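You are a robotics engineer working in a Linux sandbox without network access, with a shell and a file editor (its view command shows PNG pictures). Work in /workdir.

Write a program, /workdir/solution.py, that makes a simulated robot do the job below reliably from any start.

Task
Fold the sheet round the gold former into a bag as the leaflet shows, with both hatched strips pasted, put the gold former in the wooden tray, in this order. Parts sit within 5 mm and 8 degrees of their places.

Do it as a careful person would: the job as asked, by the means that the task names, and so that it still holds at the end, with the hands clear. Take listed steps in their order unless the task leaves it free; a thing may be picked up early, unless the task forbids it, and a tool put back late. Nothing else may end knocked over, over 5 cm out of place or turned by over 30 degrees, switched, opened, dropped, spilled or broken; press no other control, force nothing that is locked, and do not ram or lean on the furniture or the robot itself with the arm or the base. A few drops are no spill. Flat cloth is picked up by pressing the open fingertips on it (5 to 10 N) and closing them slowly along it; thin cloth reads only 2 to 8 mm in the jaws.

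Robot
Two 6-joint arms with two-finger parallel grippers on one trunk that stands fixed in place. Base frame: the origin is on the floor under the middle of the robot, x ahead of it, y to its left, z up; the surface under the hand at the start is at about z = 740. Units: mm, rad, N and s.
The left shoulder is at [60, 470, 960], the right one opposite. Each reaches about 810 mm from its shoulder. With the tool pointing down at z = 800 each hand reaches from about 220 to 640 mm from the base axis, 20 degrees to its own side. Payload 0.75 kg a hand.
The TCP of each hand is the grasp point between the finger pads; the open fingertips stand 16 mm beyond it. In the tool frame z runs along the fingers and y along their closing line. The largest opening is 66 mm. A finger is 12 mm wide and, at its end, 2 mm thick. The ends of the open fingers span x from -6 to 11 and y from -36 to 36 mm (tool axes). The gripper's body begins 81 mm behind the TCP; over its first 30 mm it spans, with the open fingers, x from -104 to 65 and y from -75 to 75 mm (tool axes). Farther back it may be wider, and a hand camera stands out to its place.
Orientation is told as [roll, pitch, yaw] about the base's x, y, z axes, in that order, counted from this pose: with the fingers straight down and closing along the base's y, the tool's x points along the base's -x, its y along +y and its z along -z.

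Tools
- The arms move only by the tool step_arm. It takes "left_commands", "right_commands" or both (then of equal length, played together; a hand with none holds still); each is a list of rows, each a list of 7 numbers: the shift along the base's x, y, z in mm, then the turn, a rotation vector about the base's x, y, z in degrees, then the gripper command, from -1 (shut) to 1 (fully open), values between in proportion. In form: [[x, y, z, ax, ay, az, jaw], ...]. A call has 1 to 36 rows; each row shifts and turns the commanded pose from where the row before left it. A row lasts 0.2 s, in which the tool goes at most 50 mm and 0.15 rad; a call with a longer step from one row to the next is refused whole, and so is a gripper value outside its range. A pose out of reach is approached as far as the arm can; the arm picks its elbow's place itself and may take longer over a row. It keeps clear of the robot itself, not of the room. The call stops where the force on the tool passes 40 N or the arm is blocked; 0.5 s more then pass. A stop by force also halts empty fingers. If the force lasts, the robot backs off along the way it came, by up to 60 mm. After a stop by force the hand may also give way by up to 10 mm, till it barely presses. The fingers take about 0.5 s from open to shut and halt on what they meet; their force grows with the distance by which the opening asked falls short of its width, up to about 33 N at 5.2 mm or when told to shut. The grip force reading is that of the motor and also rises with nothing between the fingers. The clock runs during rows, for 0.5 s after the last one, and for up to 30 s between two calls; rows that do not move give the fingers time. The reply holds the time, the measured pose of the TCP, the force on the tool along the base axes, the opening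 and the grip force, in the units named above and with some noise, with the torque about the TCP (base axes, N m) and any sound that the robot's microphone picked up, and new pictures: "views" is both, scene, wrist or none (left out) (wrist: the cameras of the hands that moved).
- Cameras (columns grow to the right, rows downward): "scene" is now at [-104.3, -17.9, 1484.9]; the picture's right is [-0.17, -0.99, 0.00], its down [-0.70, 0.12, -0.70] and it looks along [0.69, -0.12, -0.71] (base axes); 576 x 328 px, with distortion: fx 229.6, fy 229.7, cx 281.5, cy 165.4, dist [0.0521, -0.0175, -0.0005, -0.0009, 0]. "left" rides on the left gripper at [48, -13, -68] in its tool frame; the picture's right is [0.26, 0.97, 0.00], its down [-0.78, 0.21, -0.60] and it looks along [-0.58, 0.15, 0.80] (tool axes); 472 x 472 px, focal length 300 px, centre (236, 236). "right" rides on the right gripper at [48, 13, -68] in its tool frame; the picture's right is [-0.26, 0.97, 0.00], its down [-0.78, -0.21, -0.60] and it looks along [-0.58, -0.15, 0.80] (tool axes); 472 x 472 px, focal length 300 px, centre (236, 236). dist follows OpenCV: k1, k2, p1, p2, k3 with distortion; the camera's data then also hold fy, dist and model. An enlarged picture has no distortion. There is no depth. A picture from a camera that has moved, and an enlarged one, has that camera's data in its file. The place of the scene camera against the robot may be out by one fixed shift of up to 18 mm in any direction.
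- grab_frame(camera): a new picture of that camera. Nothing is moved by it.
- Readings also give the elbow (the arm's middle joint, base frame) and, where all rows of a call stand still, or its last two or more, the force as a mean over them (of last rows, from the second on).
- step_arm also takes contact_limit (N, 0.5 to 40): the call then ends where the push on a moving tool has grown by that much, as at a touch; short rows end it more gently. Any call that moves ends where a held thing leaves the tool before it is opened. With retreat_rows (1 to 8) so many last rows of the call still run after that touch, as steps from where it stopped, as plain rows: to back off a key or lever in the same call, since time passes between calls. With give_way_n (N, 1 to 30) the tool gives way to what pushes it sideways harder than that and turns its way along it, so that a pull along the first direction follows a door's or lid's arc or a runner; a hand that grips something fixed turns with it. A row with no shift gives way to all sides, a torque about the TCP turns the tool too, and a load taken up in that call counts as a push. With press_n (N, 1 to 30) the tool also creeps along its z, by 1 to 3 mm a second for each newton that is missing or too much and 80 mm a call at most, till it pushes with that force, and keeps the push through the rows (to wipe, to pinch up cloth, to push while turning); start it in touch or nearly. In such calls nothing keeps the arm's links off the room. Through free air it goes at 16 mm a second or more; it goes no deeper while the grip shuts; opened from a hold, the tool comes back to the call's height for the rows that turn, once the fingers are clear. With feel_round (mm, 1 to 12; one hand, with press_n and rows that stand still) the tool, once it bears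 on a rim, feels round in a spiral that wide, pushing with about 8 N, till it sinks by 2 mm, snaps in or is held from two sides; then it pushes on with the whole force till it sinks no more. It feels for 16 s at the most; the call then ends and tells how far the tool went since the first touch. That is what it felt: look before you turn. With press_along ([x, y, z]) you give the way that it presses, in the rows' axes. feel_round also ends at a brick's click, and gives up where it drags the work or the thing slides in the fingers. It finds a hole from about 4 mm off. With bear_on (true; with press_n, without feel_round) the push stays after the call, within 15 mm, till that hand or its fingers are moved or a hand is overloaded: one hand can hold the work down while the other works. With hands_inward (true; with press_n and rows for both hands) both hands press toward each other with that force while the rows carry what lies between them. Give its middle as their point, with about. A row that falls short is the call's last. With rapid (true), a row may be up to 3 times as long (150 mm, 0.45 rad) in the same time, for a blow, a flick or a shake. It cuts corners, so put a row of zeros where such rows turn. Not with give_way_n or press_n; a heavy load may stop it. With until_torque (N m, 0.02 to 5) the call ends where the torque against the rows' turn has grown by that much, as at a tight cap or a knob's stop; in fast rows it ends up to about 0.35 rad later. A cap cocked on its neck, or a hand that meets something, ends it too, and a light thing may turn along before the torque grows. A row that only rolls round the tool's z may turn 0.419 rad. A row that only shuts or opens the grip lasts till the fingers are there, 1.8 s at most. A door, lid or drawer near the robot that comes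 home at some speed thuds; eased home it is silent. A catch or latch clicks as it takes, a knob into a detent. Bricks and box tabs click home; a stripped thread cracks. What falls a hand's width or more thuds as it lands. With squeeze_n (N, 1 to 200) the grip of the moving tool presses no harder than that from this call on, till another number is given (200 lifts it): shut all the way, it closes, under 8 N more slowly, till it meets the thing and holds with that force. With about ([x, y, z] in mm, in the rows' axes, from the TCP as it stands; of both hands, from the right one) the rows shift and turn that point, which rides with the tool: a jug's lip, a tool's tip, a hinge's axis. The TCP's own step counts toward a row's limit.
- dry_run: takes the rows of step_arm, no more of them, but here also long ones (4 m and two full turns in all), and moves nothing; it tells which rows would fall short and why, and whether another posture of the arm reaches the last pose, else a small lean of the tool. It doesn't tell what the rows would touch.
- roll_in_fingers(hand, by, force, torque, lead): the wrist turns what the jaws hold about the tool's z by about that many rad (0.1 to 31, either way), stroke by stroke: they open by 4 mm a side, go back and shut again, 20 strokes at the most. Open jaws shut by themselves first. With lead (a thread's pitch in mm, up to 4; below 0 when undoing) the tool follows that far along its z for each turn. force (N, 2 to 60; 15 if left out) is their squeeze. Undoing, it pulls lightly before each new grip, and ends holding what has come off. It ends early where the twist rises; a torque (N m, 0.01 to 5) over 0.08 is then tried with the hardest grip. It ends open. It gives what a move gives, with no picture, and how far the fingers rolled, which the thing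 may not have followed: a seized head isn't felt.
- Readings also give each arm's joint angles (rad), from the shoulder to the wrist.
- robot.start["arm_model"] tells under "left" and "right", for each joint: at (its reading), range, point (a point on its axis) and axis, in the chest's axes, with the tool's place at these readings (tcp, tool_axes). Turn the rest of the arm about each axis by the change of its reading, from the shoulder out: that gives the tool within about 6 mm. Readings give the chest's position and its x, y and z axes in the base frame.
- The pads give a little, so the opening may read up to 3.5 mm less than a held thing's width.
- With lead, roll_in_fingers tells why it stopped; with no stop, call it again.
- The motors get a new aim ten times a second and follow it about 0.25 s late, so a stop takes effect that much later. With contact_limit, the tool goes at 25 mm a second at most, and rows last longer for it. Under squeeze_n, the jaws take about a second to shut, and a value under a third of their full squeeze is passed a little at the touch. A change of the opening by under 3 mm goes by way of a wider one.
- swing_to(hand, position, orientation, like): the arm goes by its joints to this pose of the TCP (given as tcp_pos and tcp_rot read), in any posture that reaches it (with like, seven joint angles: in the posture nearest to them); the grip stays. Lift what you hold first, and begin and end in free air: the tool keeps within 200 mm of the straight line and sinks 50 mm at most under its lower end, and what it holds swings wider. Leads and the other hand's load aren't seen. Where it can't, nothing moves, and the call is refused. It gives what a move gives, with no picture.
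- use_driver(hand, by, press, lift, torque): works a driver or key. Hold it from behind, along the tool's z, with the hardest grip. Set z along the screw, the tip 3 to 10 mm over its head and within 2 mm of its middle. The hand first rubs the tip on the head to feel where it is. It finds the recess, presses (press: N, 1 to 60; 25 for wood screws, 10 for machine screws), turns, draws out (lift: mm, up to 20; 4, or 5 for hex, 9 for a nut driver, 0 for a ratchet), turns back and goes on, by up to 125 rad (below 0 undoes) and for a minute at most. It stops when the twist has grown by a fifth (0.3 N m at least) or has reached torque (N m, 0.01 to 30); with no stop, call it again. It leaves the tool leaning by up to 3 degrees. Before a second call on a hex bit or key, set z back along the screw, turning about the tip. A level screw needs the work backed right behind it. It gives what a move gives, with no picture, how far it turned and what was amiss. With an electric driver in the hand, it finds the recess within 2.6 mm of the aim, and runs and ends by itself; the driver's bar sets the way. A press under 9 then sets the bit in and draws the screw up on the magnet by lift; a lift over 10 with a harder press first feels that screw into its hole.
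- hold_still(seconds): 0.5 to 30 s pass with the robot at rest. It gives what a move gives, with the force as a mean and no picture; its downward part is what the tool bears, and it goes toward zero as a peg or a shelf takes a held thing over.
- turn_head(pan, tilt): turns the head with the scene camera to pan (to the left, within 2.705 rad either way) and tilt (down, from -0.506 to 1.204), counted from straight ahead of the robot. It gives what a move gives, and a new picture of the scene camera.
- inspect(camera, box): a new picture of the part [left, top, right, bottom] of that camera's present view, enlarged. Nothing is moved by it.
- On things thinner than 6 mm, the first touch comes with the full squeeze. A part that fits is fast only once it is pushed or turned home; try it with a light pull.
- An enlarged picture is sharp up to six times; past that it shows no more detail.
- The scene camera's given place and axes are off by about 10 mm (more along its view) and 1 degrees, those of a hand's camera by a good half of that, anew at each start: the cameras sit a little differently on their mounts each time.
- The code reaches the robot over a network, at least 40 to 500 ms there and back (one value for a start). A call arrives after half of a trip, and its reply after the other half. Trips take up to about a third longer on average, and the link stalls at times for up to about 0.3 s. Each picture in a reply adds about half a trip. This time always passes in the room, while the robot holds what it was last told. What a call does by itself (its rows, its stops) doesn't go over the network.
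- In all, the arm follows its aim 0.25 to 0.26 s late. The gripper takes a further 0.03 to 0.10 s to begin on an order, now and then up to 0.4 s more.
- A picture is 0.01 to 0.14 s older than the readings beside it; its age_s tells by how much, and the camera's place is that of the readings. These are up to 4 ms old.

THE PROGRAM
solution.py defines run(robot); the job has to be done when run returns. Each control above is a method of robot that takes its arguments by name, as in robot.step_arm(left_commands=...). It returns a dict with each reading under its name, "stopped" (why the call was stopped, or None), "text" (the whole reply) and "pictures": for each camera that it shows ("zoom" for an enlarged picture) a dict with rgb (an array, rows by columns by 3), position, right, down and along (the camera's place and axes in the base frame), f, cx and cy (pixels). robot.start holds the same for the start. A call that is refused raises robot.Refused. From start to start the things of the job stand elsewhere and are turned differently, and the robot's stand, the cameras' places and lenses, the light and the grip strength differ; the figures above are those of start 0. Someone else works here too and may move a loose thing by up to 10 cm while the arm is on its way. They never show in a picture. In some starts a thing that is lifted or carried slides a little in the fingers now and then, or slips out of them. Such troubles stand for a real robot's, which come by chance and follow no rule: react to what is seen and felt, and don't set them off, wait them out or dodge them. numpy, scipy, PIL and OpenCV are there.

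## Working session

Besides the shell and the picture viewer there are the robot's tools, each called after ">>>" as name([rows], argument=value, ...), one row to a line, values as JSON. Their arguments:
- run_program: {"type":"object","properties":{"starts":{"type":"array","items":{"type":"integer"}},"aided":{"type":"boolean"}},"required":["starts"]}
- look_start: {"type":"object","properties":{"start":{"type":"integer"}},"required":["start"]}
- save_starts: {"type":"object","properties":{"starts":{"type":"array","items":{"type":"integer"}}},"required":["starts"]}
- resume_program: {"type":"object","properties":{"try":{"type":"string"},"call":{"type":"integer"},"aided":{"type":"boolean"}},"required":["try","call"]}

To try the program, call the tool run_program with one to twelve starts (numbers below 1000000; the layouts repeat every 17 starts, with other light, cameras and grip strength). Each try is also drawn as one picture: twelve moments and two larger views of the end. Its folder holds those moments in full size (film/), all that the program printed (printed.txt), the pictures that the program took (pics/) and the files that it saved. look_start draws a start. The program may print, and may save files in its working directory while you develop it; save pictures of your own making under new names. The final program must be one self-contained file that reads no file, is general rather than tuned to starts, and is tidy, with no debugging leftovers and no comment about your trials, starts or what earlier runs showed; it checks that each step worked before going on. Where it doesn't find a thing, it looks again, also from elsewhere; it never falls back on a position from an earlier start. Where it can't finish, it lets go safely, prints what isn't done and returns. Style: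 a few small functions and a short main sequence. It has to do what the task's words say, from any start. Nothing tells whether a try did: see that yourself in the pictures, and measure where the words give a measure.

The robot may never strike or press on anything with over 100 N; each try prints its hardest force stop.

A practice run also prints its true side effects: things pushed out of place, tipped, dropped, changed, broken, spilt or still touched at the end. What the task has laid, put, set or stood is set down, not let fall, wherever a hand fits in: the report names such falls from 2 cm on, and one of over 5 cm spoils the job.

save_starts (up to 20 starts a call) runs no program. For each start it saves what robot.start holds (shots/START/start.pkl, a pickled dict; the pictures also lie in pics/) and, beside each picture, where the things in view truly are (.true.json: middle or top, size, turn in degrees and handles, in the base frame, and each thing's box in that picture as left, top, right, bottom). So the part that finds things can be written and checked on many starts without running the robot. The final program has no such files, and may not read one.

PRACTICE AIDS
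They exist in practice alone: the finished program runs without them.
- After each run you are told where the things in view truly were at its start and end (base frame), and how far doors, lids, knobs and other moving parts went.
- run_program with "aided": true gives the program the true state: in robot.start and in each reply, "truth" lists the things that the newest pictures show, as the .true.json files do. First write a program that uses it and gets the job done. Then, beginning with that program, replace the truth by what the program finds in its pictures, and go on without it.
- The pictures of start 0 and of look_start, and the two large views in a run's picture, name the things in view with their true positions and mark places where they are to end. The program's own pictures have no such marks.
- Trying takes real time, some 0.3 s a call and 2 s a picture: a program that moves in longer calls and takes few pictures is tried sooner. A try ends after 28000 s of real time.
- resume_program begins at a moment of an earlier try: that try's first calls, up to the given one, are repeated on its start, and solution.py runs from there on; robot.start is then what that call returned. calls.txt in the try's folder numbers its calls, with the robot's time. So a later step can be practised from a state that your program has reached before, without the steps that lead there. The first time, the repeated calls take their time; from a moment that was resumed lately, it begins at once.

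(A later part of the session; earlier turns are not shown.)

>>> run_program(starts=[106,113,111,109], aided=true)

```text
start 106: the program ran to its end; ended at 866 s after 365 calls; force stops 0; side effects: none; picture: runs/076_start106/film.png
truly, at the start (base frame, mm): white scored sheet middle [348.0, 166.0, 740.0], turned -94.0 degrees; gold former middle [381.0, 163.0, 765.0], turned -94.0 degrees; tray top [399.0, -83.0, 745.0], turned -95.0 degrees; paste bottle middle [430.0, 430.0, 821.0], turned -90.0 degrees; wooden tray middle [399.0, -83.0, 750.0], turned -95.0 degrees; white scored sheet right back flap middle [340.0, 36.0, 760.0], turned to 6.4 degrees (shut 90.0, open 0.0); white scored sheet left back flap middle [357.0, 293.0, 760.0], turned to 6.4 degrees (shut 90.0, open 0.0); white scored sheet right point flap middle [243.0, 45.0, 759.0], turned to -0.0 degrees (shut 90.0, open 0.0); white scored sheet left point flap middle [261.0, 298.0, 759.0], turned to -0.0 degrees (shut 90.0, open 0.0); white scored sheet right side flap middle [344.0, 90.0, 746.0], turned to 11.4 degrees (shut 90.0, open 0.0); white scored sheet left side flap middle [354.0, 240.0, 745.0], turned to 11.4 degrees (shut 90.0, open 0.0); white scored sheet left tuck flap middle [261.0, 246.0, 745.0], turned to -0.0 degrees (shut 90.0, open 0.0); white scored sheet right tuck flap middle [251.0, 97.0, 746.0], turned to -0.0 degrees (shut 90.0, open 0.0); white scored sheet bottom flap middle [245.0, 173.0, 748.0], turned to 19.9 degrees (shut 90.0, open 0.0)
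truly, at the end (base frame, mm): white scored sheet middle [342.0, 322.0, 740.0], turned 167.0 degrees; gold former middle [401.0, -85.0, 769.0], turned 85.0 degrees; paste bottle middle [430.0, 431.0, 821.0], turned -87.0 degrees; white scored sheet left point flap middle [379.0, 395.0, 774.0], turned to 90.0 degrees (shut 90.0, open 0.0); white scored sheet right point flap middle [338.0, 405.0, 776.0], turned to 90.0 degrees (shut 90.0, open 0.0); white scored sheet left tuck flap middle [394.0, 391.0, 765.0], turned to 89.2 degrees (shut 90.0, open 0.0); white scored sheet bottom flap middle [360.0, 401.0, 763.0], turned to 90.5 degrees (shut 90.0, open 0.0); white scored sheet right tuck flap middle [324.0, 407.0, 766.0], turned to 89.2 degrees (shut 90.0, open 0.0); white scored sheet left back flap middle [360.0, 317.0, 790.0], turned to 89.4 degrees (shut 90.0, open 0.0); white scored sheet right back flap middle [323.0, 325.0, 791.0], turned to 90.7 degrees (shut 90.0, open 0.0); white scored sheet left side flap middle [390.0, 310.0, 766.0], turned to 91.4 degrees (shut 90.0, open 0.0); white scored sheet right side flap middle [293.0, 331.0, 766.0], turned to 90.2 degrees (shut 90.0, open 0.0)
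truly, parts that move: white scored sheet right back flap turns from 90 (shut) to 0 (open) degrees: 6.4 at the start, 5.6 to 90.9 on the way, 90.7 at the end; white scored sheet left back flap turns from 90 (shut) to 0 (open) degrees: 6.4 at the start, 6.4 to 89.4 on the way, 89.4 at the end; white scored sheet right point flap turns from 90 (shut) to 0 (open) degrees: -0 at the start, -0 to 90.6 on the way, 90 at the end; white scored sheet left point flap turns from 90 (shut) to 0 (open) degrees: -0 at the start, -0 to 90.6 on the way, 90 at the end; white scored sheet right side flap turns from 90 (shut) to 0 (open) degrees: 11.4 at the start, 10 to 90.3 on the way, 90.2 at the end; white scored sheet left side flap turns from 90 (shut) to 0 (open) degrees: 11.4 at the start, 11.4 to 91.6 on the way, 91.4 at the end; white scored sheet left tuck flap turns from 90 (shut) to 0 (open) degrees: -0 at the start, -0 to 89.9 on the way, 89.2 at the end; white scored sheet right tuck flap turns from 90 (shut) to 0 (open) degrees: -0 at the start, -0 to 89.8 on the way, 89.2 at the end
The bag is done

start 113: the program ran to its end; ended at 811 s after 385 calls; force stops 0; side effects: none; picture: runs/076_start113/film.png
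truly, at the start (base frame, mm): white scored sheet middle [330.0, 203.0, 740.0], turned -97.0 degrees; gold former middle [363.0, 199.0, 765.0], turned -97.0 degrees; tray top [395.0, -82.0, 745.0], turned -72.0 degrees; paste bottle middle [380.0, 430.0, 821.0], turned -90.0 degrees; white scored sheet right back flap middle [315.0, 75.0, 760.0], turned to 6.4 degrees (shut 90.0, open 0.0); white scored sheet right point flap middle [219.0, 89.0, 759.0], turned to -0.0 degrees (shut 90.0, open 0.0); white scored sheet right side flap middle [322.0, 129.0, 746.0], turned to 11.4 degrees (shut 90.0, open 0.0); white scored sheet right tuck flap middle [229.0, 140.0, 746.0], turned to -0.0 degrees (shut 90.0, open 0.0); wooden tray middle [395.0, -82.0, 750.0], turned -72.0 degrees; white scored sheet bottom flap middle [228.0, 216.0, 748.0], turned to 19.9 degrees (shut 90.0, open 0.0); white scored sheet left back flap middle [347.0, 330.0, 760.0], turned to 6.4 degrees (shut 90.0, open 0.0); white scored sheet left point flap middle [251.0, 340.0, 759.0], turned to -0.0 degrees (shut 90.0, open 0.0); white scored sheet left side flap middle [341.0, 277.0, 745.0], turned to 11.4 degrees (shut 90.0, open 0.0); white scored sheet left tuck flap middle [248.0, 289.0, 745.0], turned to -0.0 degrees (shut 90.0, open 0.0); banded paper ream middle [690.0, 610.0, 751.0], turned 2.0 degrees
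truly, at the end (base frame, mm): white scored sheet middle [386.0, 292.0, 740.0], turned 169.0 degrees; gold former middle [400.0, -82.0, 769.0], turned 109.0 degrees; tray top [395.0, -82.0, 745.0], turned -72.0 degrees
truly, parts that move: white scored sheet right back flap turns from 90 (shut) to 0 (open) degrees: 6.4 at the start, 5.2 to 90 on the way, 89.3 at the end; white scored sheet right point flap turns from 90 (shut) to 0 (open) degrees: -0 at the start, -0 to 90.4 on the way, 90 at the end; white scored sheet right side flap turns from 90 (shut) to 0 (open) degrees: 11.4 at the start, 9.2 to 90.8 on the way, 90.7 at the end; white scored sheet right tuck flap turns from 90 (shut) to 0 (open) degrees: -0 at the start, -0 to 89.7 on the way, 89.2 at the end; white scored sheet bottom flap turns from 90 (shut) to 0 (open) degrees: 19.9 at the start, 16.5 to 90.5 on the way, 90.5 at the end; white scored sheet left back flap turns from 90 (shut) to 0 (open) degrees: 6.4 at the start, 6.4 to 89.9 on the way, 89.9 at the end; white scored sheet left point flap turns from 90 (shut) to 0 (open) degrees: -0 at the start, -0 to 90.5 on the way, 90 at the end; white scored sheet left side flap turns from 90 (shut) to 0 (open) degrees: 11.4 at the start, 11.4 to 91.6 on the way, 90.9 at the end
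The bag is done

start 111: the program ran to its end; ended at 760 s after 338 calls; force stops 1, the hardest at 40 N; side effects: none; picture: runs/076_start111/film.png
truly, at the start (base frame, mm): white scored sheet middle [359.0, 3.0, 740.0], turned 106.0 degrees; gold former middle [327.0, -6.0, 765.0], turned 106.0 degrees; tray top [470.0, -242.0, 745.0], turned -96.0 degrees; wooden tray middle [470.0, -242.0, 750.0], turned -96.0 degrees; white scored sheet right back flap middle [323.0, 127.0, 760.0], turned to 6.4 degrees (shut 90.0, open 0.0); white scored sheet right side flap middle [337.0, 75.0, 746.0], turned to 11.4 degrees (shut 90.0, open 0.0); white scored sheet left back flap middle [392.0, -120.0, 760.0], turned to 6.4 degrees (shut 90.0, open 0.0); white scored sheet right point flap middle [417.0, 152.0, 759.0], turned to -0.0 degrees (shut 90.0, open 0.0); finished printed bag middle [730.0, -430.0, 820.0], turned -107.0 degrees; white scored sheet right tuck flap middle [427.0, 100.0, 746.0], turned to -0.0 degrees (shut 90.0, open 0.0); white scored sheet left point flap middle [485.0, -93.0, 759.0], turned to -0.0 degrees (shut 90.0, open 0.0); white scored sheet left side flap middle [378.0, -69.0, 745.0], turned to 11.4 degrees (shut 90.0, open 0.0); white scored sheet bottom flap middle [458.0, 31.0, 748.0], turned to 19.9 degrees (shut 90.0, open 0.0); paste bottle middle [380.0, 330.0, 821.0], turned -90.0 degrees; finished printed bag middle [760.0, -280.0, 820.0], turned -98.0 degrees; white scored sheet left tuck flap middle [468.0, -44.0, 745.0], turned to -0.0 degrees (shut 90.0, open 0.0)
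truly, at the end (base frame, mm): white scored sheet middle [360.0, 196.0, 740.0], turned -152.0 degrees; gold former middle [471.0, -241.0, 769.0], turned 85.0 degrees; tray top [471.0, -242.0, 745.0], turned -96.0 degrees; paste bottle middle [379.0, 330.0, 821.0], turned -91.0 degrees; white scored sheet left point flap middle [341.0, 277.0, 774.0], turned to 90.0 degrees (shut 90.0, open 0.0); white scored sheet left tuck flap middle [355.0, 283.0, 765.0], turned to 89.2 degrees (shut 90.0, open 0.0); white scored sheet right point flap middle [304.0, 257.0, 776.0], turned to 90.0 degrees (shut 90.0, open 0.0); white scored sheet bottom flap middle [322.0, 268.0, 763.0], turned to 90.5 degrees (shut 90.0, open 0.0); white scored sheet left back flap middle [378.0, 205.0, 790.0], turned to 90.7 degrees (shut 90.0, open 0.0); white scored sheet right tuck flap middle [291.0, 249.0, 766.0], turned to 89.3 degrees (shut 90.0, open 0.0); white scored sheet left side flap middle [405.0, 219.0, 766.0], turned to 90.1 degrees (shut 90.0, open 0.0); white scored sheet right back flap middle [345.0, 187.0, 791.0], turned to 89.3 degrees (shut 90.0, open 0.0); wooden tray middle [471.0, -242.0, 750.0], turned -96.0 degrees
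truly, parts that move: white scored sheet right back flap turns from 90 (shut) to 0 (open) degrees: 6.4 at the start, 5.5 to 89.4 on the way, 89.3 at the end; white scored sheet right side flap turns from 90 (shut) to 0 (open) degrees: 11.4 at the start, 9.6 to 91.7 on the way, 91.5 at the end; white scored sheet left back flap turns from 90 (shut) to 0 (open) degrees: 6.4 at the start, 6.4 to 90.9 on the way, 90.7 at the end; white scored sheet right point flap turns from 90 (shut) to 0 (open) degrees: -0 at the start, -0 to 90.5 on the way, 90 at the end; white scored sheet right tuck flap turns from 90 (shut) to 0 (open) degrees: -0 at the start, -0 to 89.7 on the way, 89.3 at the end; white scored sheet left point flap turns from 90 (shut) to 0 (open) degrees: -0 at the start, -0 to 90.5 on the way, 90 at the end; white scored sheet left side flap turns from 90 (shut) to 0 (open) degrees: 11.4 at the start, 11.4 to 91.7 on the way, 90.1 at the end; white scored sheet bottom flap turns from 90 (shut) to 0 (open) degrees: 19.9 at the start, 16.5 to 90.5 on the way, 90.5 at the end
STOPPED 256 stopped in row 3 (left hand): the force on the tool passed its limit at 40 N (the readings are from after the stop); the commanded pose is now the measured one
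The bag is done

start 109: the program ran to its end; ended at 887 s after 338 calls; force stops 0; side effects: none; picture: runs/076_start109/film.png
truly, at the start (base frame, mm): white scored sheet middle [419.0, 119.0, 740.0], turned -147.0 degrees; gold former middle [437.0, 91.0, 765.0], turned -147.0 degrees; tray top [532.0, -175.0, 745.0], turned -90.0 degrees; white scored sheet bottom flap middle [364.0, 206.0, 748.0], turned to 19.9 degrees (shut 90.0, open 0.0); white scored sheet left tuck flap middle [432.0, 237.0, 745.0], turned to -0.0 degrees (shut 90.0, open 0.0); white scored sheet right tuck flap middle [306.0, 157.0, 746.0], turned to -0.0 degrees (shut 90.0, open 0.0); white scored sheet left point flap middle [474.0, 268.0, 759.0], turned to -0.0 degrees (shut 90.0, open 0.0); white scored sheet right point flap middle [260.0, 132.0, 759.0], turned to -0.0 degrees (shut 90.0, open 0.0); paste bottle middle [480.0, 430.0, 821.0], turned -90.0 degrees; white scored sheet left side flap middle [482.0, 158.0, 745.0], turned to 11.4 degrees (shut 90.0, open 0.0); white scored sheet right back flap middle [310.0, 49.0, 760.0], turned to 6.4 degrees (shut 90.0, open 0.0); white scored sheet right side flap middle [356.0, 78.0, 746.0], turned to 11.4 degrees (shut 90.0, open 0.0); white scored sheet left back flap middle [527.0, 187.0, 760.0], turned to 6.4 degrees (shut 90.0, open 0.0); wooden tray middle [532.0, -175.0, 750.0], turned -90.0 degrees
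truly, at the end (base frame, mm): white scored sheet middle [407.0, 292.0, 740.0], turned -172.0 degrees; gold former middle [535.0, -174.0, 769.0], turned 90.0 degrees; tray top [532.0, -175.0, 745.0], turned -90.0 degrees; paste bottle middle [479.0, 430.0, 821.0], turned -90.0 degrees; white scored sheet right point flap middle [374.0, 368.0, 776.0], turned to 90.2 degrees (shut 90.0, open 0.0); white scored sheet left point flap middle [416.0, 374.0, 774.0], turned to 90.2 degrees (shut 90.0, open 0.0); white scored sheet left tuck flap middle [431.0, 375.0, 765.0], turned to 89.4 degrees (shut 90.0, open 0.0); white scored sheet bottom flap middle [395.0, 372.0, 763.0], turned to 90.5 degrees (shut 90.0, open 0.0); white scored sheet right tuck flap middle [360.0, 365.0, 766.0], turned to 89.4 degrees (shut 90.0, open 0.0); white scored sheet right back flap middle [387.0, 288.0, 792.0], turned to 89.9 degrees (shut 90.0, open 0.0); white scored sheet left back flap middle [425.0, 293.0, 790.0], turned to 89.3 degrees (shut 90.0, open 0.0); white scored sheet left side flap middle [456.0, 297.0, 766.0], turned to 91.4 degrees (shut 90.0, open 0.0); white scored sheet right side flap middle [357.0, 284.0, 766.0], turned to 90.2 degrees (shut 90.0, open 0.0)
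truly, parts that move: white scored sheet bottom flap turns from 90 (shut) to 0 (open) degrees: 19.9 at the start, 16.6 to 90.5 on the way, 90.5 at the end; white scored sheet left tuck flap turns from 90 (shut) to 0 (open) degrees: -0 at the start, -0 to 89.9 on the way, 89.4 at the end; white scored sheet right tuck flap turns from 90 (shut) to 0 (open) degrees: -0 at the start, -0 to 89.9 on the way, 89.4 at the end; white scored sheet left point flap turns from 90 (shut) to 0 (open) degrees: -0 at the start, -0 to 90.6 on the way, 90.2 at the end; white scored sheet right point flap turns from 90 (shut) to 0 (open) degrees: -0 at the start, -0 to 90.6 on the way, 90.2 at the end; white scored sheet left side flap turns from 90 (shut) to 0 (open) degrees: 11.4 at the start, 11.4 to 91.6 on the way, 91.4 at the end; white scored sheet right back flap turns from 90 (shut) to 0 (open) degrees: 6.4 at the start, 5.6 to 90 on the way, 89.9 at the end; white scored sheet right side flap turns from 90 (shut) to 0 (open) degrees: 11.4 at the start, 10.6 to 90.2 on the way, 90.2 at the end
The bag is done
```

```bash
cd /workdir; for s in 106 113 111 109; do echo "#### $s"; sed -n '/== folding and pasting/,$p' runs/076_start$s/log.txt | cut -c1-150; grep '   back' runs/076_start$s/log.txt | cut -c30-125; done
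```

```text
#### 106
== folding and pasting the bottom t=710 91 89 90 91 89 89 90 90 90 | sheet [ 1.4 -0.4  1. ] -0 t0 | former [ 0.8 -1.2  0. ] -0 t0   (287)
   mouth 83
    82 [ 82.2 -25.1  49.4] [0.9 0.3] [19.8  2.8 -6.5] [-14.2   0.8  -0.2]
    76 [ 77.2 -24.8  49.7] [0.4 0.2] [19.5  1.3 -4.3] [-13.6  -0.    0.3]
    70 [ 71.1 -24.8  50. ] [0.6 0.3] [20.1  2.5 -4.6] [-16.5   2.4  -0.6]
    64 [ 64.6 -24.4  49.9] [0.3 0.3] [20.   1.8 -4.7] [-13.8   0.5   0.2]
    58 [ 59.1 -24.2  50. ] [0.2 0.4] [18.8  1.9 -4.7] [-11.1  -0.5   0.1]
    52 [ 51.8 -23.9  50. ] [0.3 0.5] [17.7  2.3 -4.2] [-11.2   0.5   0.2]
off t=739 91 89 90 91 89 89 90 90 90 | sheet [-31.7   2.4   1. ] -2 t0 | former [-0.1 -0.   0. ] -2 t0 tip [ 54.6 -25.8  69.9] F [-1.  -2.3 -1.6] [-0.
    53 [50.8  0.7 49.9] [-0.  -0.1] [18.4  5.2 -4.8] [-14.9   4.1   1.4]
    47 [48.1  0.6 49.8] [-0.3  0. ] [19.7  4.2 -4.9] [-9.4  0.4  0.4]
    41 [42.5  0.7 50.1] [-0.3  0. ] [17.7  2.1 -3.7] [-11.2  -0.3   0.1]
    35 [36.4  1.2 50. ] [-0.3  0. ] [18.1  1.7 -4.1] [-15.4   2.4   0.2]
    29 [30.4  0.8 49.9] [-0.2  0.1] [16.8  3.1 -3.2] [-15.    1.8   0.2]
    23 [24.1  0.7 49.9] [-0.2  0.1] [18.7  1.4 -3. ] [-13.5   3.3   0.2]
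    17 [18.1  1.  50.1] [-0.1  0.2] [18.4  2.5 -3.7] [-8.5  1.   0.5]
    11 [11.8  1.2 50.1] [-0.6  0.1] [16.9  3.1 -3.6] [-9.5 -0.6  0.2]
    5 [ 5.5  0.8 50. ] [-0.6  0.1] [18.   2.3 -4. ] [-9.9 -0.5  0.4]
    -1 [-0.3  1.1 50.2] [-0.6  0.1] [16.5  2.5 -4.3] [-5.6 -1.4  0.9]
    -7 [-5.9  1.3 50.1] [-0.7  0.2] [17.5  2.9 -3.4] [-7.  -1.8 -0.2]
    -13 [-12.4   1.1  50. ] [-0.7  0.2] [16.   3.  -3.2] [-7.4 -1.  -0.6]
    -19 [-17.5   1.1  50.4] [-0.7  0.2] [17.2  2.2 -2.3] [-7.  -2.3  0.4]
    -25 [-24.    0.9  50.2] [-0.7  0.2] [16.8  1.3 -2.4] [-12.1   0.9   0.3]
    -31 [-29.4   1.1  50.4] [-0.6  0.3] [15.7  3.1 -2.7] [-5.1 -2.6 -0.7]
    -37 [-35.8   0.9  50.2] [-0.9  0.2] [15.6  1.5 -2.8] [-11.7  -0.1   0.1]
    -43 [-41.1   0.6  50.2] [-0.8  0.3] [16.8  3.3 -1.7] [-8.5 -1.6  0.4]
    -49 [-47.5   0.7  50.3] [-0.8  0.2] [18.5  3.9 -0.5] [-13.    1.2   1.2]
    -55 [-52.7   0.7  50.4] [-0.9  0.1] [17.2  3.4 -0.6] [-9.7 -1.2 -0.1]
    -61 [-57.8   0.6  50.5] [-0.5  0.3] [18.7  2.8 -0.1] [-13.6   0.4  -0.3]
    -67 [-63.8   0.4  50.5] [-0.9  0.1] [18.8  1.8 -0.8] [-9.9 -1.2 -0.1]
    -73 [-69.7   0.8  50.4] [-1.2  0.2] [19.1  1.9  1.5] [-10.1  -1.1   0.8]
    -79 [-91.8  -3.4  46.2] [-3.7 -0.9] [1.7 0.  1.4] [-6.4 -0.7  3.4]
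off t=792 91 89 90 91 89 89 90 90 90 | sheet [-174.5    7.3    0. ] -9 t0 | former [-0.1 -0.6 -1. ] -1 t0 tip [-85.2 -10.5  66.8] F [ 0.9 -0.  -1.2] [
   mouth -77
== taking the bag off the former t=800 91 89 90 91 89 89 90 90 90 | sheet [-174.5    7.3    0. ] -9 t0 | former [-1.1 -0.6  0. ] -1 t0   (334)
   search tray 0.97 [400.7 -83.8  -5. ] fit 1.0 101 [400.7 -82.8  -4.4]
== find_tray t=816 91 89 90 91 89 89 90 90 90 | sheet [-174.5    7.3    0. ] -9 t0 | former [-1.1 -0.6 -1. ] -1 t0   (342)
   search former 0.91 [321.5 147.8 -95. ] fit 0.95 87 [323.  149.2 -94.5]
   confirm 0.89 75 [ 0.1 -0.   0.1]
   grip 3 right [434.3 -85.3 175.7]
   lift kept 0.93 49399
over t=847 91 89 90 91 89 89 90 90 90 | sheet [-174.5    7.3    0. ] -9 t0 | former [194.4  95.9  39. ] 89 t5   (356)
   confirm 0.8 57 [0.3 1.  0.1]
   tray bare 0.0004958116959369537
   confirm 0.91 86 [ 4.7 -3.  -0.4]
== putting the former in the tray t=860 91 89 90 91 89 89 90 90 90 | sheet [-174.5    7.3    0. ] -9 t0 | former [193.4  95.8   4. ] 89 t0   (362)
The bag is done
e', 'centre': [431.0, 431.0, 821.0], 'size': [38.0, 38.0, 126.0], 'yaw': -89.0, 'tilt': 0, 'foot
e', 'centre': [430.0, 431.0, 821.0], 'size': [38.0, 38.0, 126.0], 'yaw': -87.0, 'tilt': 0, 'foot
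#### 113
== folding and pasting the bottom t=662 91 90 91 89 89 89 90 90 90 | sheet [ 9.9 -5.2  1. ] -1 t0 | former [ 9.1 -5.3  0. ] -1 t0   (300)
   mouth 84
    82 [ 81.3 -24.4  49.8] [-1.  0.] [20.8  9.5 -9.1] [-8.6 -3.4  1.9]
    76 [ 76.5 -24.4  50. ] [-0.9  0.3] [18.8  6.2 -6.6] [-9.2 -1.8 -0.5]
    70 [ 69.7 -24.2  50.2] [-1.1  0.3] [17.   6.  -6.2] [-11.4  -0.9  -0.2]
    64 [ 63.6 -24.2  50.1] [-1.1  0.3] [16.5  6.  -6.4] [-6.9 -1.5  0.9]
    58 [ 57.9 -24.1  50. ] [-1.5  0.3] [17.1  6.2 -6.4] [-8.  -2.6 -0.1]
off t=686 91 90 91 89 89 89 90 90 90 | sheet [-16.8  -2.3   1. ] -1 t0 | former [ 8.4 -3.6  0. ] -1 t0 tip [ 64.5 -23.9  72.6] F [ 1.6  1.5 -0.4] [-1.
    60 [56.  -0.2 51.1] [-2.  -0.6] [14.3  9.2 -6.1] [-15.    0.8   3. ]
    54 [54.2 -0.5 51. ] [-2.  -0.6] [17.3  8.4 -7.3] [-14.6   0.4   2.1]
    48 [50.5 -0.6 51. ] [-1.5 -0.1] [17.6  6.4 -6.4] [-10.7  -0.6   2. ]
    42 [43.4 -0.6 51.1] [-1.2  0.2] [18.3  4.8 -6.3] [-10.1  -0.3   2.4]
    36 [37.7 -0.7 51.1] [-1.9  0.1] [18.4  5.7 -6. ] [-5.4 -1.5  3.2]
    30 [29.3 -0.8 51.2] [-2.2  0.2] [16.7  5.5 -4.8] [-5.9 -0.1  2.3]
    24 [24.1 -0.7 51.5] [-2.7  0.2] [14.5  4.7 -4.9] [-5.  -0.7  1.8]
    18 [17.6 -0.6 51.7] [-2.7  0.2] [15.5  5.7 -5.5] [-5.9 -0.6  2.3]
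    12 [12.  -0.6 51.7] [-2.7  0.2] [15.1  4.3 -6. ] [-6.2 -0.1  1.1]
    6 [ 6.2 -0.4 51.7] [-2.7  0.2] [14.6  6.1 -5.3] [-5.4 -0.1  2.5]
    0 [ 0.5 -0.2 51.8] [-2.7  0.2] [15.9  6.3 -5. ] [-6.1 -0.9  2.1]
    -6 [-3.8 -0.4 51.8] [-2.7  0.2] [15.1  7.4 -4.5] [-7.3 -0.3  1.9]
    -12 [-10.2  -0.7  51.8] [-2.3  0.1] [15.2  5.9 -2.4] [-14.5   1.7   2.5]
    -18 [-15.9  -0.8  51.8] [-1.9  0.1] [18.2  5.7 -4.4] [-14.7   0.2   1.3]
    -24 [-20.8  -1.   51.7] [-3.2 -0.3] [19.2  5.9 -3.1] [-5.  -1.7  2.4]
    -30 [-25.   -0.9  52. ] [-3.1 -0.2] [18.8  6.3 -3.7] [-13.7  -0.2   1.7]
    -36 [-36.5  -1.5  52. ] [-2.9 -0. ] [17.5  7.  -0.8] [-14.7   1.    0.9]
    -42 [-38.8  -1.3  52. ] [-3.  -0.1] [14.9  6.1 -2.9] [-3.8 -0.8  1.1]
    -48 [-42.4  -1.4  52. ] [-2.9 -0. ] [19.6  5.4  2.1] [-7.1 -0.6  2.4]
    -54 [-46.7  -1.1  52.2] [-3.2  0. ] [24.2  6.1 -1.4] [-12.5  -1.3   0.1]
    -60 [-51.3  -0.9  52. ] [-2.6  0.3] [25.   4.8 -1.4] [-16.6  -0.8   1.2]
    -66 [-59.7  -1.1  52.2] [-3.3  0.1] [24.8  7.9  0.9] [-13.4  -0.2  -0.4]
    -72 [-69.   -0.9  52.4] [-4.2  0. ] [20.4  6.8  1.9] [-8.2 -0.6  1.7]
    -78 [-91.9   0.6  49.8] [-5.7 -1. ] [0.9 4.6 0. ] [-7.5  0.   7.8]
off t=748 91 90 91 89 89 89 90 90 90 | sheet [-162.9  -22.     0. ] 10 t0 | former [ 7.6 -4.7  2. ] -1 t1 tip [-83.3  -0.6  71.4] F [-1.8 -0.3  0.4] [
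   mouth -77
== taking the bag off the former t=754 91 90 91 89 89 89 90 90 90 | sheet [-162.9  -22.     0. ] 10 t0 | former [ 6.4 -4.1  2. ] -1 t1   (351)
   search tray 0.97 [403.8 -77.3  20. ] fit 1.0 104 [404.3 -76.6  19. ]
== find_tray t=769 91 90 91 89 89 89 90 90 90 | sheet [-162.9  -22.     0. ] 10 t0 | former [ 3.2 -4.2 -1. ] -0 t0   (360)
   search former 0.91 [ 351.8  132.3 -110. ] fit 0.99 85 [ 352.5  132.4 -109.8]
   confirm 1.0 64 [0.2 0.3 0.1]
   grip 3 right [436.1 -65.6 199. ]
   lift kept 0.97 37467
over t=796 91 90 91 89 89 89 90 90 90 | sheet [-164.8  -22.6    0. ] 9 t0 | former [148.6 117.3  34. ] -52 t2   (376)
   confirm 0.81 62 [ 0.3 -0.1 -0.2]
   tray bare 0.0
   confirm 0.67 60 [ 7.4 -0.   0.3]
== putting the former in the tray t=806 91 90 91 89 89 89 90 90 90 | sheet [-164.8  -22.6    0. ] 9 t0 | former [148.6 117.3   4. ] -51 t0   (382)
The bag is done
e', 'centre': [379.0, 431.0, 821.0], 'size': [38.0, 38.0, 126.0], 'yaw': -90.0, 'tilt': 0, 'foot
e', 'centre': [381.0, 432.0, 821.0], 'size': [38.0, 38.0, 126.0], 'yaw': -90.0, 'tilt': 0, 'foot
#### 111
== folding and pasting the bottom t=590 90 91 92 89 89 89 90 90 90 | sheet [-1.2  2.1  1. ] -1 t0 | former [-1.5  2.   1. ] -1 t0   (246)
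   mouth 81
    80 [ 80.8 -24.7  50.8] [-0.6 -0.3] [18.7  7.3 -4.8] [-13.6   2.9  -0.5]
    74 [ 79.5 -24.3  51.2] [0.8 0.3] [27.3  8.8 -6.6] [-15.4   0.   -1. ]
    68 [ 78.  -24.2  51.7] [1.7 1.1] [31.6  7.2 -7.9] [-22.6   0.2  -1.2]
STOPPED 256 stopped in row 3 (left hand): the force on the tool passed its limit at 40 N (the readings are from after the stop); the commanded pose is
off t=612 90 91 92 89 89 89 90 90 90 | sheet [-3.6  6.   2. ] -2 t1 | former [-1.6  4.3  1. ] -2 t1 tip [ 78.7 -27.3  87.5] F [ 9.7  6.3 -1.1] [-4.7  
   mouth 79
    78 [ 75.8 -23.7  52.6] [2.6 2.5] [21.4  7.4 -6.2] [-13.1   1.5  -3.5]
    72 [ 73.3 -23.5  53.1] [2.9 2.3] [26.   8.8 -7.2] [-14.9   0.7  -3.6]
    66 [ 70.2 -23.5  53.6] [4.4 3.4] [25.5  7.  -8.1] [-15.5  -1.1  -1.9]
    60 [ 66.5 -23.1  54.3] [5.4 4.2] [32.   8.2 -7.5] [-15.6  -5.1   1.4]
    54 [ 61.3 -23.   54.4] [6.  4.8] [29.9  7.4 -6.4] [-17.5  -2.7   0.8]
    48 [ 27.  -22.   51.1] [-0.7  0.2] [17.   6.  -4.8] [-10.1   2.3   2.3]
off t=647 90 91 92 89 89 89 90 90 90 | sheet [-54.4   6.2   5. ] -2 t0 | former [-1.7  3.2  4. ] -2 t0 tip [ 37.  -20.1  74.2] F [-1.  1. -2.] [ 5.2 -
    29 [27.   1.3 52.7] [3.7 2.6] [21.4  8.4 -6. ] [-11.9   2.8   0.5]
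    23 [25.4  1.  52.5] [3.2 2.7] [23.8  7.3 -6.8] [-10.4  -1.7  -1.2]
    17 [22.   0.4 52.8] [4.8 3.4] [22.1  3.5 -6.2] [-14.    1.9  -2.3]
    11 [15.5  0.4 53. ] [3.5 3.1] [26.   4.2 -6.6] [-17.8   0.7  -1.2]
    5 [ 9.4  0.4 52.8] [3.5 3.1] [25.7  5.9 -7.2] [-13.8  -1.   -2. ]
    -1 [ 3.5  0.8 52.9] [3.6 3.2] [24.8  4.5 -6.5] [-15.3  -1.4  -0.6]
    -7 [-2.7  0.5 52.8] [3.8 3.4] [25.4  4.9 -6.1] [-14.3  -1.5  -1.3]
    -13 [-8.1  0.8 52.5] [3.9 3.5] [23.4  3.2 -5.8] [-14.7  -1.2  -1.2]
    -19 [-14.4   0.7  52.8] [4.5 3.7] [25.1  4.6 -4. ] [-16.8   1.8  -1.8]
    -25 [-19.5   0.5  52.7] [4.6 3.6] [24.5  4.6 -4.4] [-18.7   5.2  -3. ]
    -31 [-25.3   0.5  52.4] [4.5 3.5] [25.9  3.9 -1.4] [-17.    2.6  -2.2]
    -37 [-32.    0.8  52.5] [4.5 3.5] [25.   5.4 -2.6] [-16.6  -0.4  -1.7]
    -43 [-37.3   0.5  52.7] [4.  3.4] [25.5  5.2 -3.3] [-16.2  -0.1  -2.6]
    -49 [-42.7   0.2  52.3] [3.9 3.3] [25.4  4.6 -2.9] [-17.6   1.1  -3.3]
    -55 [-49.3   0.   52.2] [4.  3.2] [26.   4.8 -1.8] [-19.4   3.2  -2.6]
    -61 [-54.8  -0.2  51.7] [3.3 3. ] [26.2  4.8 -3.3] [-17.1  -0.7  -3. ]
    -67 [-61.6  -0.6  51.9] [3.3 3. ] [27.1  4.5 -3.8] [-16.7  -1.4  -2.2]
    -73 [-66.1  -0.5  51.7] [3.5 3.2] [27.1  4.1 -2.9] [-15.4  -0.8  -2.8]
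    -79 [-70.5  -0.2  51.9] [4.2 3.3] [28.7  5.3 -4.8] [-20.8   0.8  -0.8]
    -85 [-116.    -5.4   46.1] [-1.9  0.5] [ 3.   3.3 -1.8] [-3.   2.1  2.1]
off t=688 90 91 92 89 89 89 90 90 90 | sheet [-173.6  -62.9    0. ] 37 t0 | former [-2.6  0.8  4. ] -0 t0 tip [-106.3   -5.3   67.2] F [-2.4 -1.1 -0.2
   mouth -77
== taking the bag off the former t=696 90 91 92 89 89 89 90 90 90 | sheet [-173.6  -62.9    0. ] 37 t0 | former [-4.7  1.5  6. ] -0 t0   (303)
   search tray 0.97 [ 467.5 -242.6   -5. ] fit 0.98 121 [ 470.3 -242.2   -5.4]
== find_tray t=710 90 91 92 89 89 89 90 90 90 | sheet [-173.6  -62.9    0. ] 37 t0 | former [-6.4  6.2 -1. ] 1 t0   (311)
   search former 0.92 [398.7  17.  -95. ] fit 1.0 103 [401.3  18.3 -97.7]
   confirm 0.93 85 [0.2 0.4 0. ]
   grip 3 right [ 503.8 -245.4  174.6]
   lift kept 0.96 37748
over t=744 90 91 92 89 89 89 90 90 90 | sheet [-174.4  -64.1    0. ] 37 t0 | former [208.4 109.9  35. ] -86 t5   (329)
   confirm 0.86 75 [-0.1 -0.2 -0.1]
   tray bare 5.208468970546108e-05
   confirm 0.55 48 [2.1 1.5 1. ]
== putting the former in the tray t=755 90 91 92 89 89 89 90 90 90 | sheet [-174.4  -64.1    0. ] 37 t0 | former [207.1 111.8   4. ] -86 t0   (335)
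The bag is done
e', 'centre': [380.0, 330.0, 821.0], 'size': [38.0, 38.0, 126.0], 'yaw': -90.0, 'tilt': 0, 'foot
e', 'centre': [379.0, 330.0, 821.0], 'size': [38.0, 38.0, 126.0], 'yaw': -91.0, 'tilt': 0, 'foot
#### 109
== folding and pasting the bottom t=721 91 89 90 90 89 89 90 90 90 | sheet [1.6 4.1 1. ] -0 t0 | former [1. 3. 0.] -0 t0   (258)
   mouth 82
    81 [ 81.7 -25.5  50.5] [ 0.9 -0.2] [22.9  5.  -3.5] [-13.4   7.7   2.3]
    75 [ 80.9 -25.2  50.4] [ 1.6 -0.2] [24.6  3.5 -3.4] [-14.8   8.8   1.3]
    69 [ 77.8 -24.7  50.7] [ 1.7 -0.3] [25.8  2.8 -3.9] [-14.3   0.1   1.1]
    63 [ 59.4 -24.3  50.3] [ 0.9 -0.1] [25.3  4.6 -3.3] [-15.5   5.1   4.1]
    57 [ 58.4 -24.1  50.5] [ 0.6 -0.2] [21.3  4.1 -4.8] [-13.3   8.9   2.7]
    51 [ 56.5 -24.2  50.5] [ 0.9 -0.4] [23.7  4.1 -4.6] [-14.2   5.9   2.2]
off t=750 91 89 90 90 89 89 90 90 90 | sheet [-22.8   6.7   0. ] -2 t0 | former [0.7 4.8 0. ] -2 t0 tip [ 61.  -22.8  70.4] F [ 3.7  2.  -2.6] [ 3.9 -
    58 [56.5  0.4 50.4] [ 0.1 -0.3] [20.9  5.3 -3.7] [-11.7   6.    1. ]
    52 [54.5  0.5 50.5] [ 0.7 -0.1] [21.2  3.8 -4.3] [-10.9   5.9   1.9]
    46 [49.5  0.6 50.3] [ 1.  -0.2] [21.3  3.1 -3.1] [-13.7   6.5   2.2]
    40 [42.5  0.4 50.3] [ 0.5 -0.3] [23.4  3.2 -3.9] [-12.7   2.7   3. ]
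    34 [37.8  0.5 50.6] [ 0.4 -0.2] [22.   2.3 -3. ] [-11.9   1.5   4. ]
    28 [31.3  0.3 50.5] [ 0.3 -0.2] [23.1  3.  -3.4] [-13.3   4.4   2.1]
    22 [24.3  0.3 50.4] [ 0.3 -0.2] [21.8  1.8 -3.4] [-11.    0.4   2.6]
    16 [19.   0.4 50.8] [-0.1 -0.2] [20.3  2.4 -3. ] [-9.7  0.1  2.2]
    10 [12.4  0.4 50.6] [ 0.  -0.1] [20.   0.8 -1.9] [-9.9 -1.1  1.8]
    4 [ 6.   0.  50.6] [-0.7 -0.4] [20.6  1.8 -3.4] [-6.9 -3.8  3.3]
    -2 [ 0.5  0.1 50.8] [-0.7 -0.4] [19.6  1.4 -2.1] [-8.1 -1.3  1.6]
    -8 [-5.7 -0.  50.5] [-0.7 -0.4] [20.1  1.9 -3.3] [-11.2   1.9   1.2]
    -14 [-11.    0.1  50.5] [-0.8 -0.5] [18.9  1.2 -2.3] [-9.8  0.6  1.2]
    -20 [-17.1   0.2  50.4] [-0.8 -0.5] [20.2  2.3 -2. ] [-10.8   0.9   1.7]
    -26 [-22.9   0.2  50.6] [-0.8 -0.5] [19.4  1.6 -2. ] [-10.6  -0.    2.6]
    -32 [-29.    0.   50.7] [-0.8 -0.5] [21.   1.5 -0.4] [-10.3   0.    1.4]
    -38 [-34.1   0.2  50.6] [-0.9 -0.6] [20.1  1.3 -1.2] [-10.    0.1   1.1]
    -44 [-41.    0.   50.4] [-0.8 -0.6] [20.7  1.3  0.1] [-8.9 -1.5  1.6]
    -50 [-46.6   0.1  50.3] [-0.9 -0.6] [20.5  1.8  0.8] [-9.5 -0.6  1.8]
    -56 [-53.1  -0.2  50.5] [-0.8 -0.5] [19.3  2.1  1.1] [-9.5 -2.6  1.2]
    -62 [-59.6   0.2  50.2] [-0.9 -0.6] [19.3  1.9  1.3] [-8.  -1.4  1.5]
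    -68 [-65.4  -0.5  50.4] [-0.9 -0.6] [19.7  3.1  0.7] [-6.7 -5.5  1.8]
    -74 [-70.5  -0.   50.6] [-1.  -0.7] [17.2  1.7  0.1] [-7.  -4.3  1.4]
    -80 [-77.2  -0.2  50.3] [-1.3 -0.8] [19.7  2.   0.9] [-10.1  -1.1   0. ]
    -86 [-109.2   -8.    42.1] [-2.4 -1. ] [4.3 1.7 0.3] [-0.6 -3.   3.5]
off t=808 91 89 90 90 89 89 90 90 90 | sheet [-187.1   -1.1    0. ] 1 t0 | former [ 0.3  3.  -1. ] -1 t0 tip [-98.3  -2.8  62.2] F [ 0.7 -0.5 -1.1] [ 
   mouth -77
== taking the bag off the former t=816 91 89 90 90 89 89 90 90 90 | sheet [-187.1   -1.1    0. ] 1 t0 | former [ 0.3  3.  -1. ] -1 t0   (306)
   search tray 0.98 [ 529.8 -176.     0. ] fit 1.0 113 [ 531.  -174.9    0.4]
== find_tray t=832 91 89 90 90 89 89 90 90 90 | sheet [-187.1   -1.1    0. ] 1 t0 | former [ 1.2  1.9 -1. ] 0 t0   (314)
   search former 0.93 [426.8 104.3 -80. ] fit 1.0 104 [429.2 105.6 -82.8]
   confirm 0.99 98 [ 0.2  0.2 -0.3]
   grip 0 right [ 564.7 -174.7  180.4]
   lift kept 0.91 36192
over t=868 91 89 90 90 89 89 90 90 90 | sheet [-187.1   -1.1    0. ] 1 t0 | former [260.1  68.   36. ] 83 t5   (329)
   confirm 0.84 64 [ 0.1  0.  -0.1]
   tray bare 0.0
   confirm 0.65 58 [6.3 0.4 0.2]
== putting the former in the tray t=880 91 89 90 90 89 89 90 90 90 | sheet [-187.1   -1.1    0. ] 1 t0 | former [257.3  69.3   4. ] 83 t0   (335)
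The bag is done
e', 'centre': [479.0, 430.0, 821.0], 'size': [38.0, 38.0, 126.0], 'yaw': -90.0, 'tilt': 0, 'foot
e', 'centre': [479.0, 430.0, 821.0], 'size': [38.0, 38.0, 126.0], 'yaw': -90.0, 'tilt': 0, 'foot
```

```bash
cd /workdir && cat final.sh && ./final.sh /tmp/final.py && wc /tmp/final.py && awk 'length>120{print FILENAME": "FNR": "length}' /tmp/final.py
```

```text
#!/bin/bash
# builds the tidy single file
cd /workdir; cat src/{head,base,arm,vision,survey,room,bench,push,bottle,tube,end,main}.py | grep -v '# DBG' > ${1:-solution.py}
python -m py_compile ${1:-solution.py} && wc -l ${1:-solution.py}
1833 /tmp/final.py
 1833 11250 87977 /tmp/final.py
/tmp/final.py: 491: 123
/tmp/final.py: 625: 121
/tmp/final.py: 1162: 122
/tmp/final.py: 1413: 123
```

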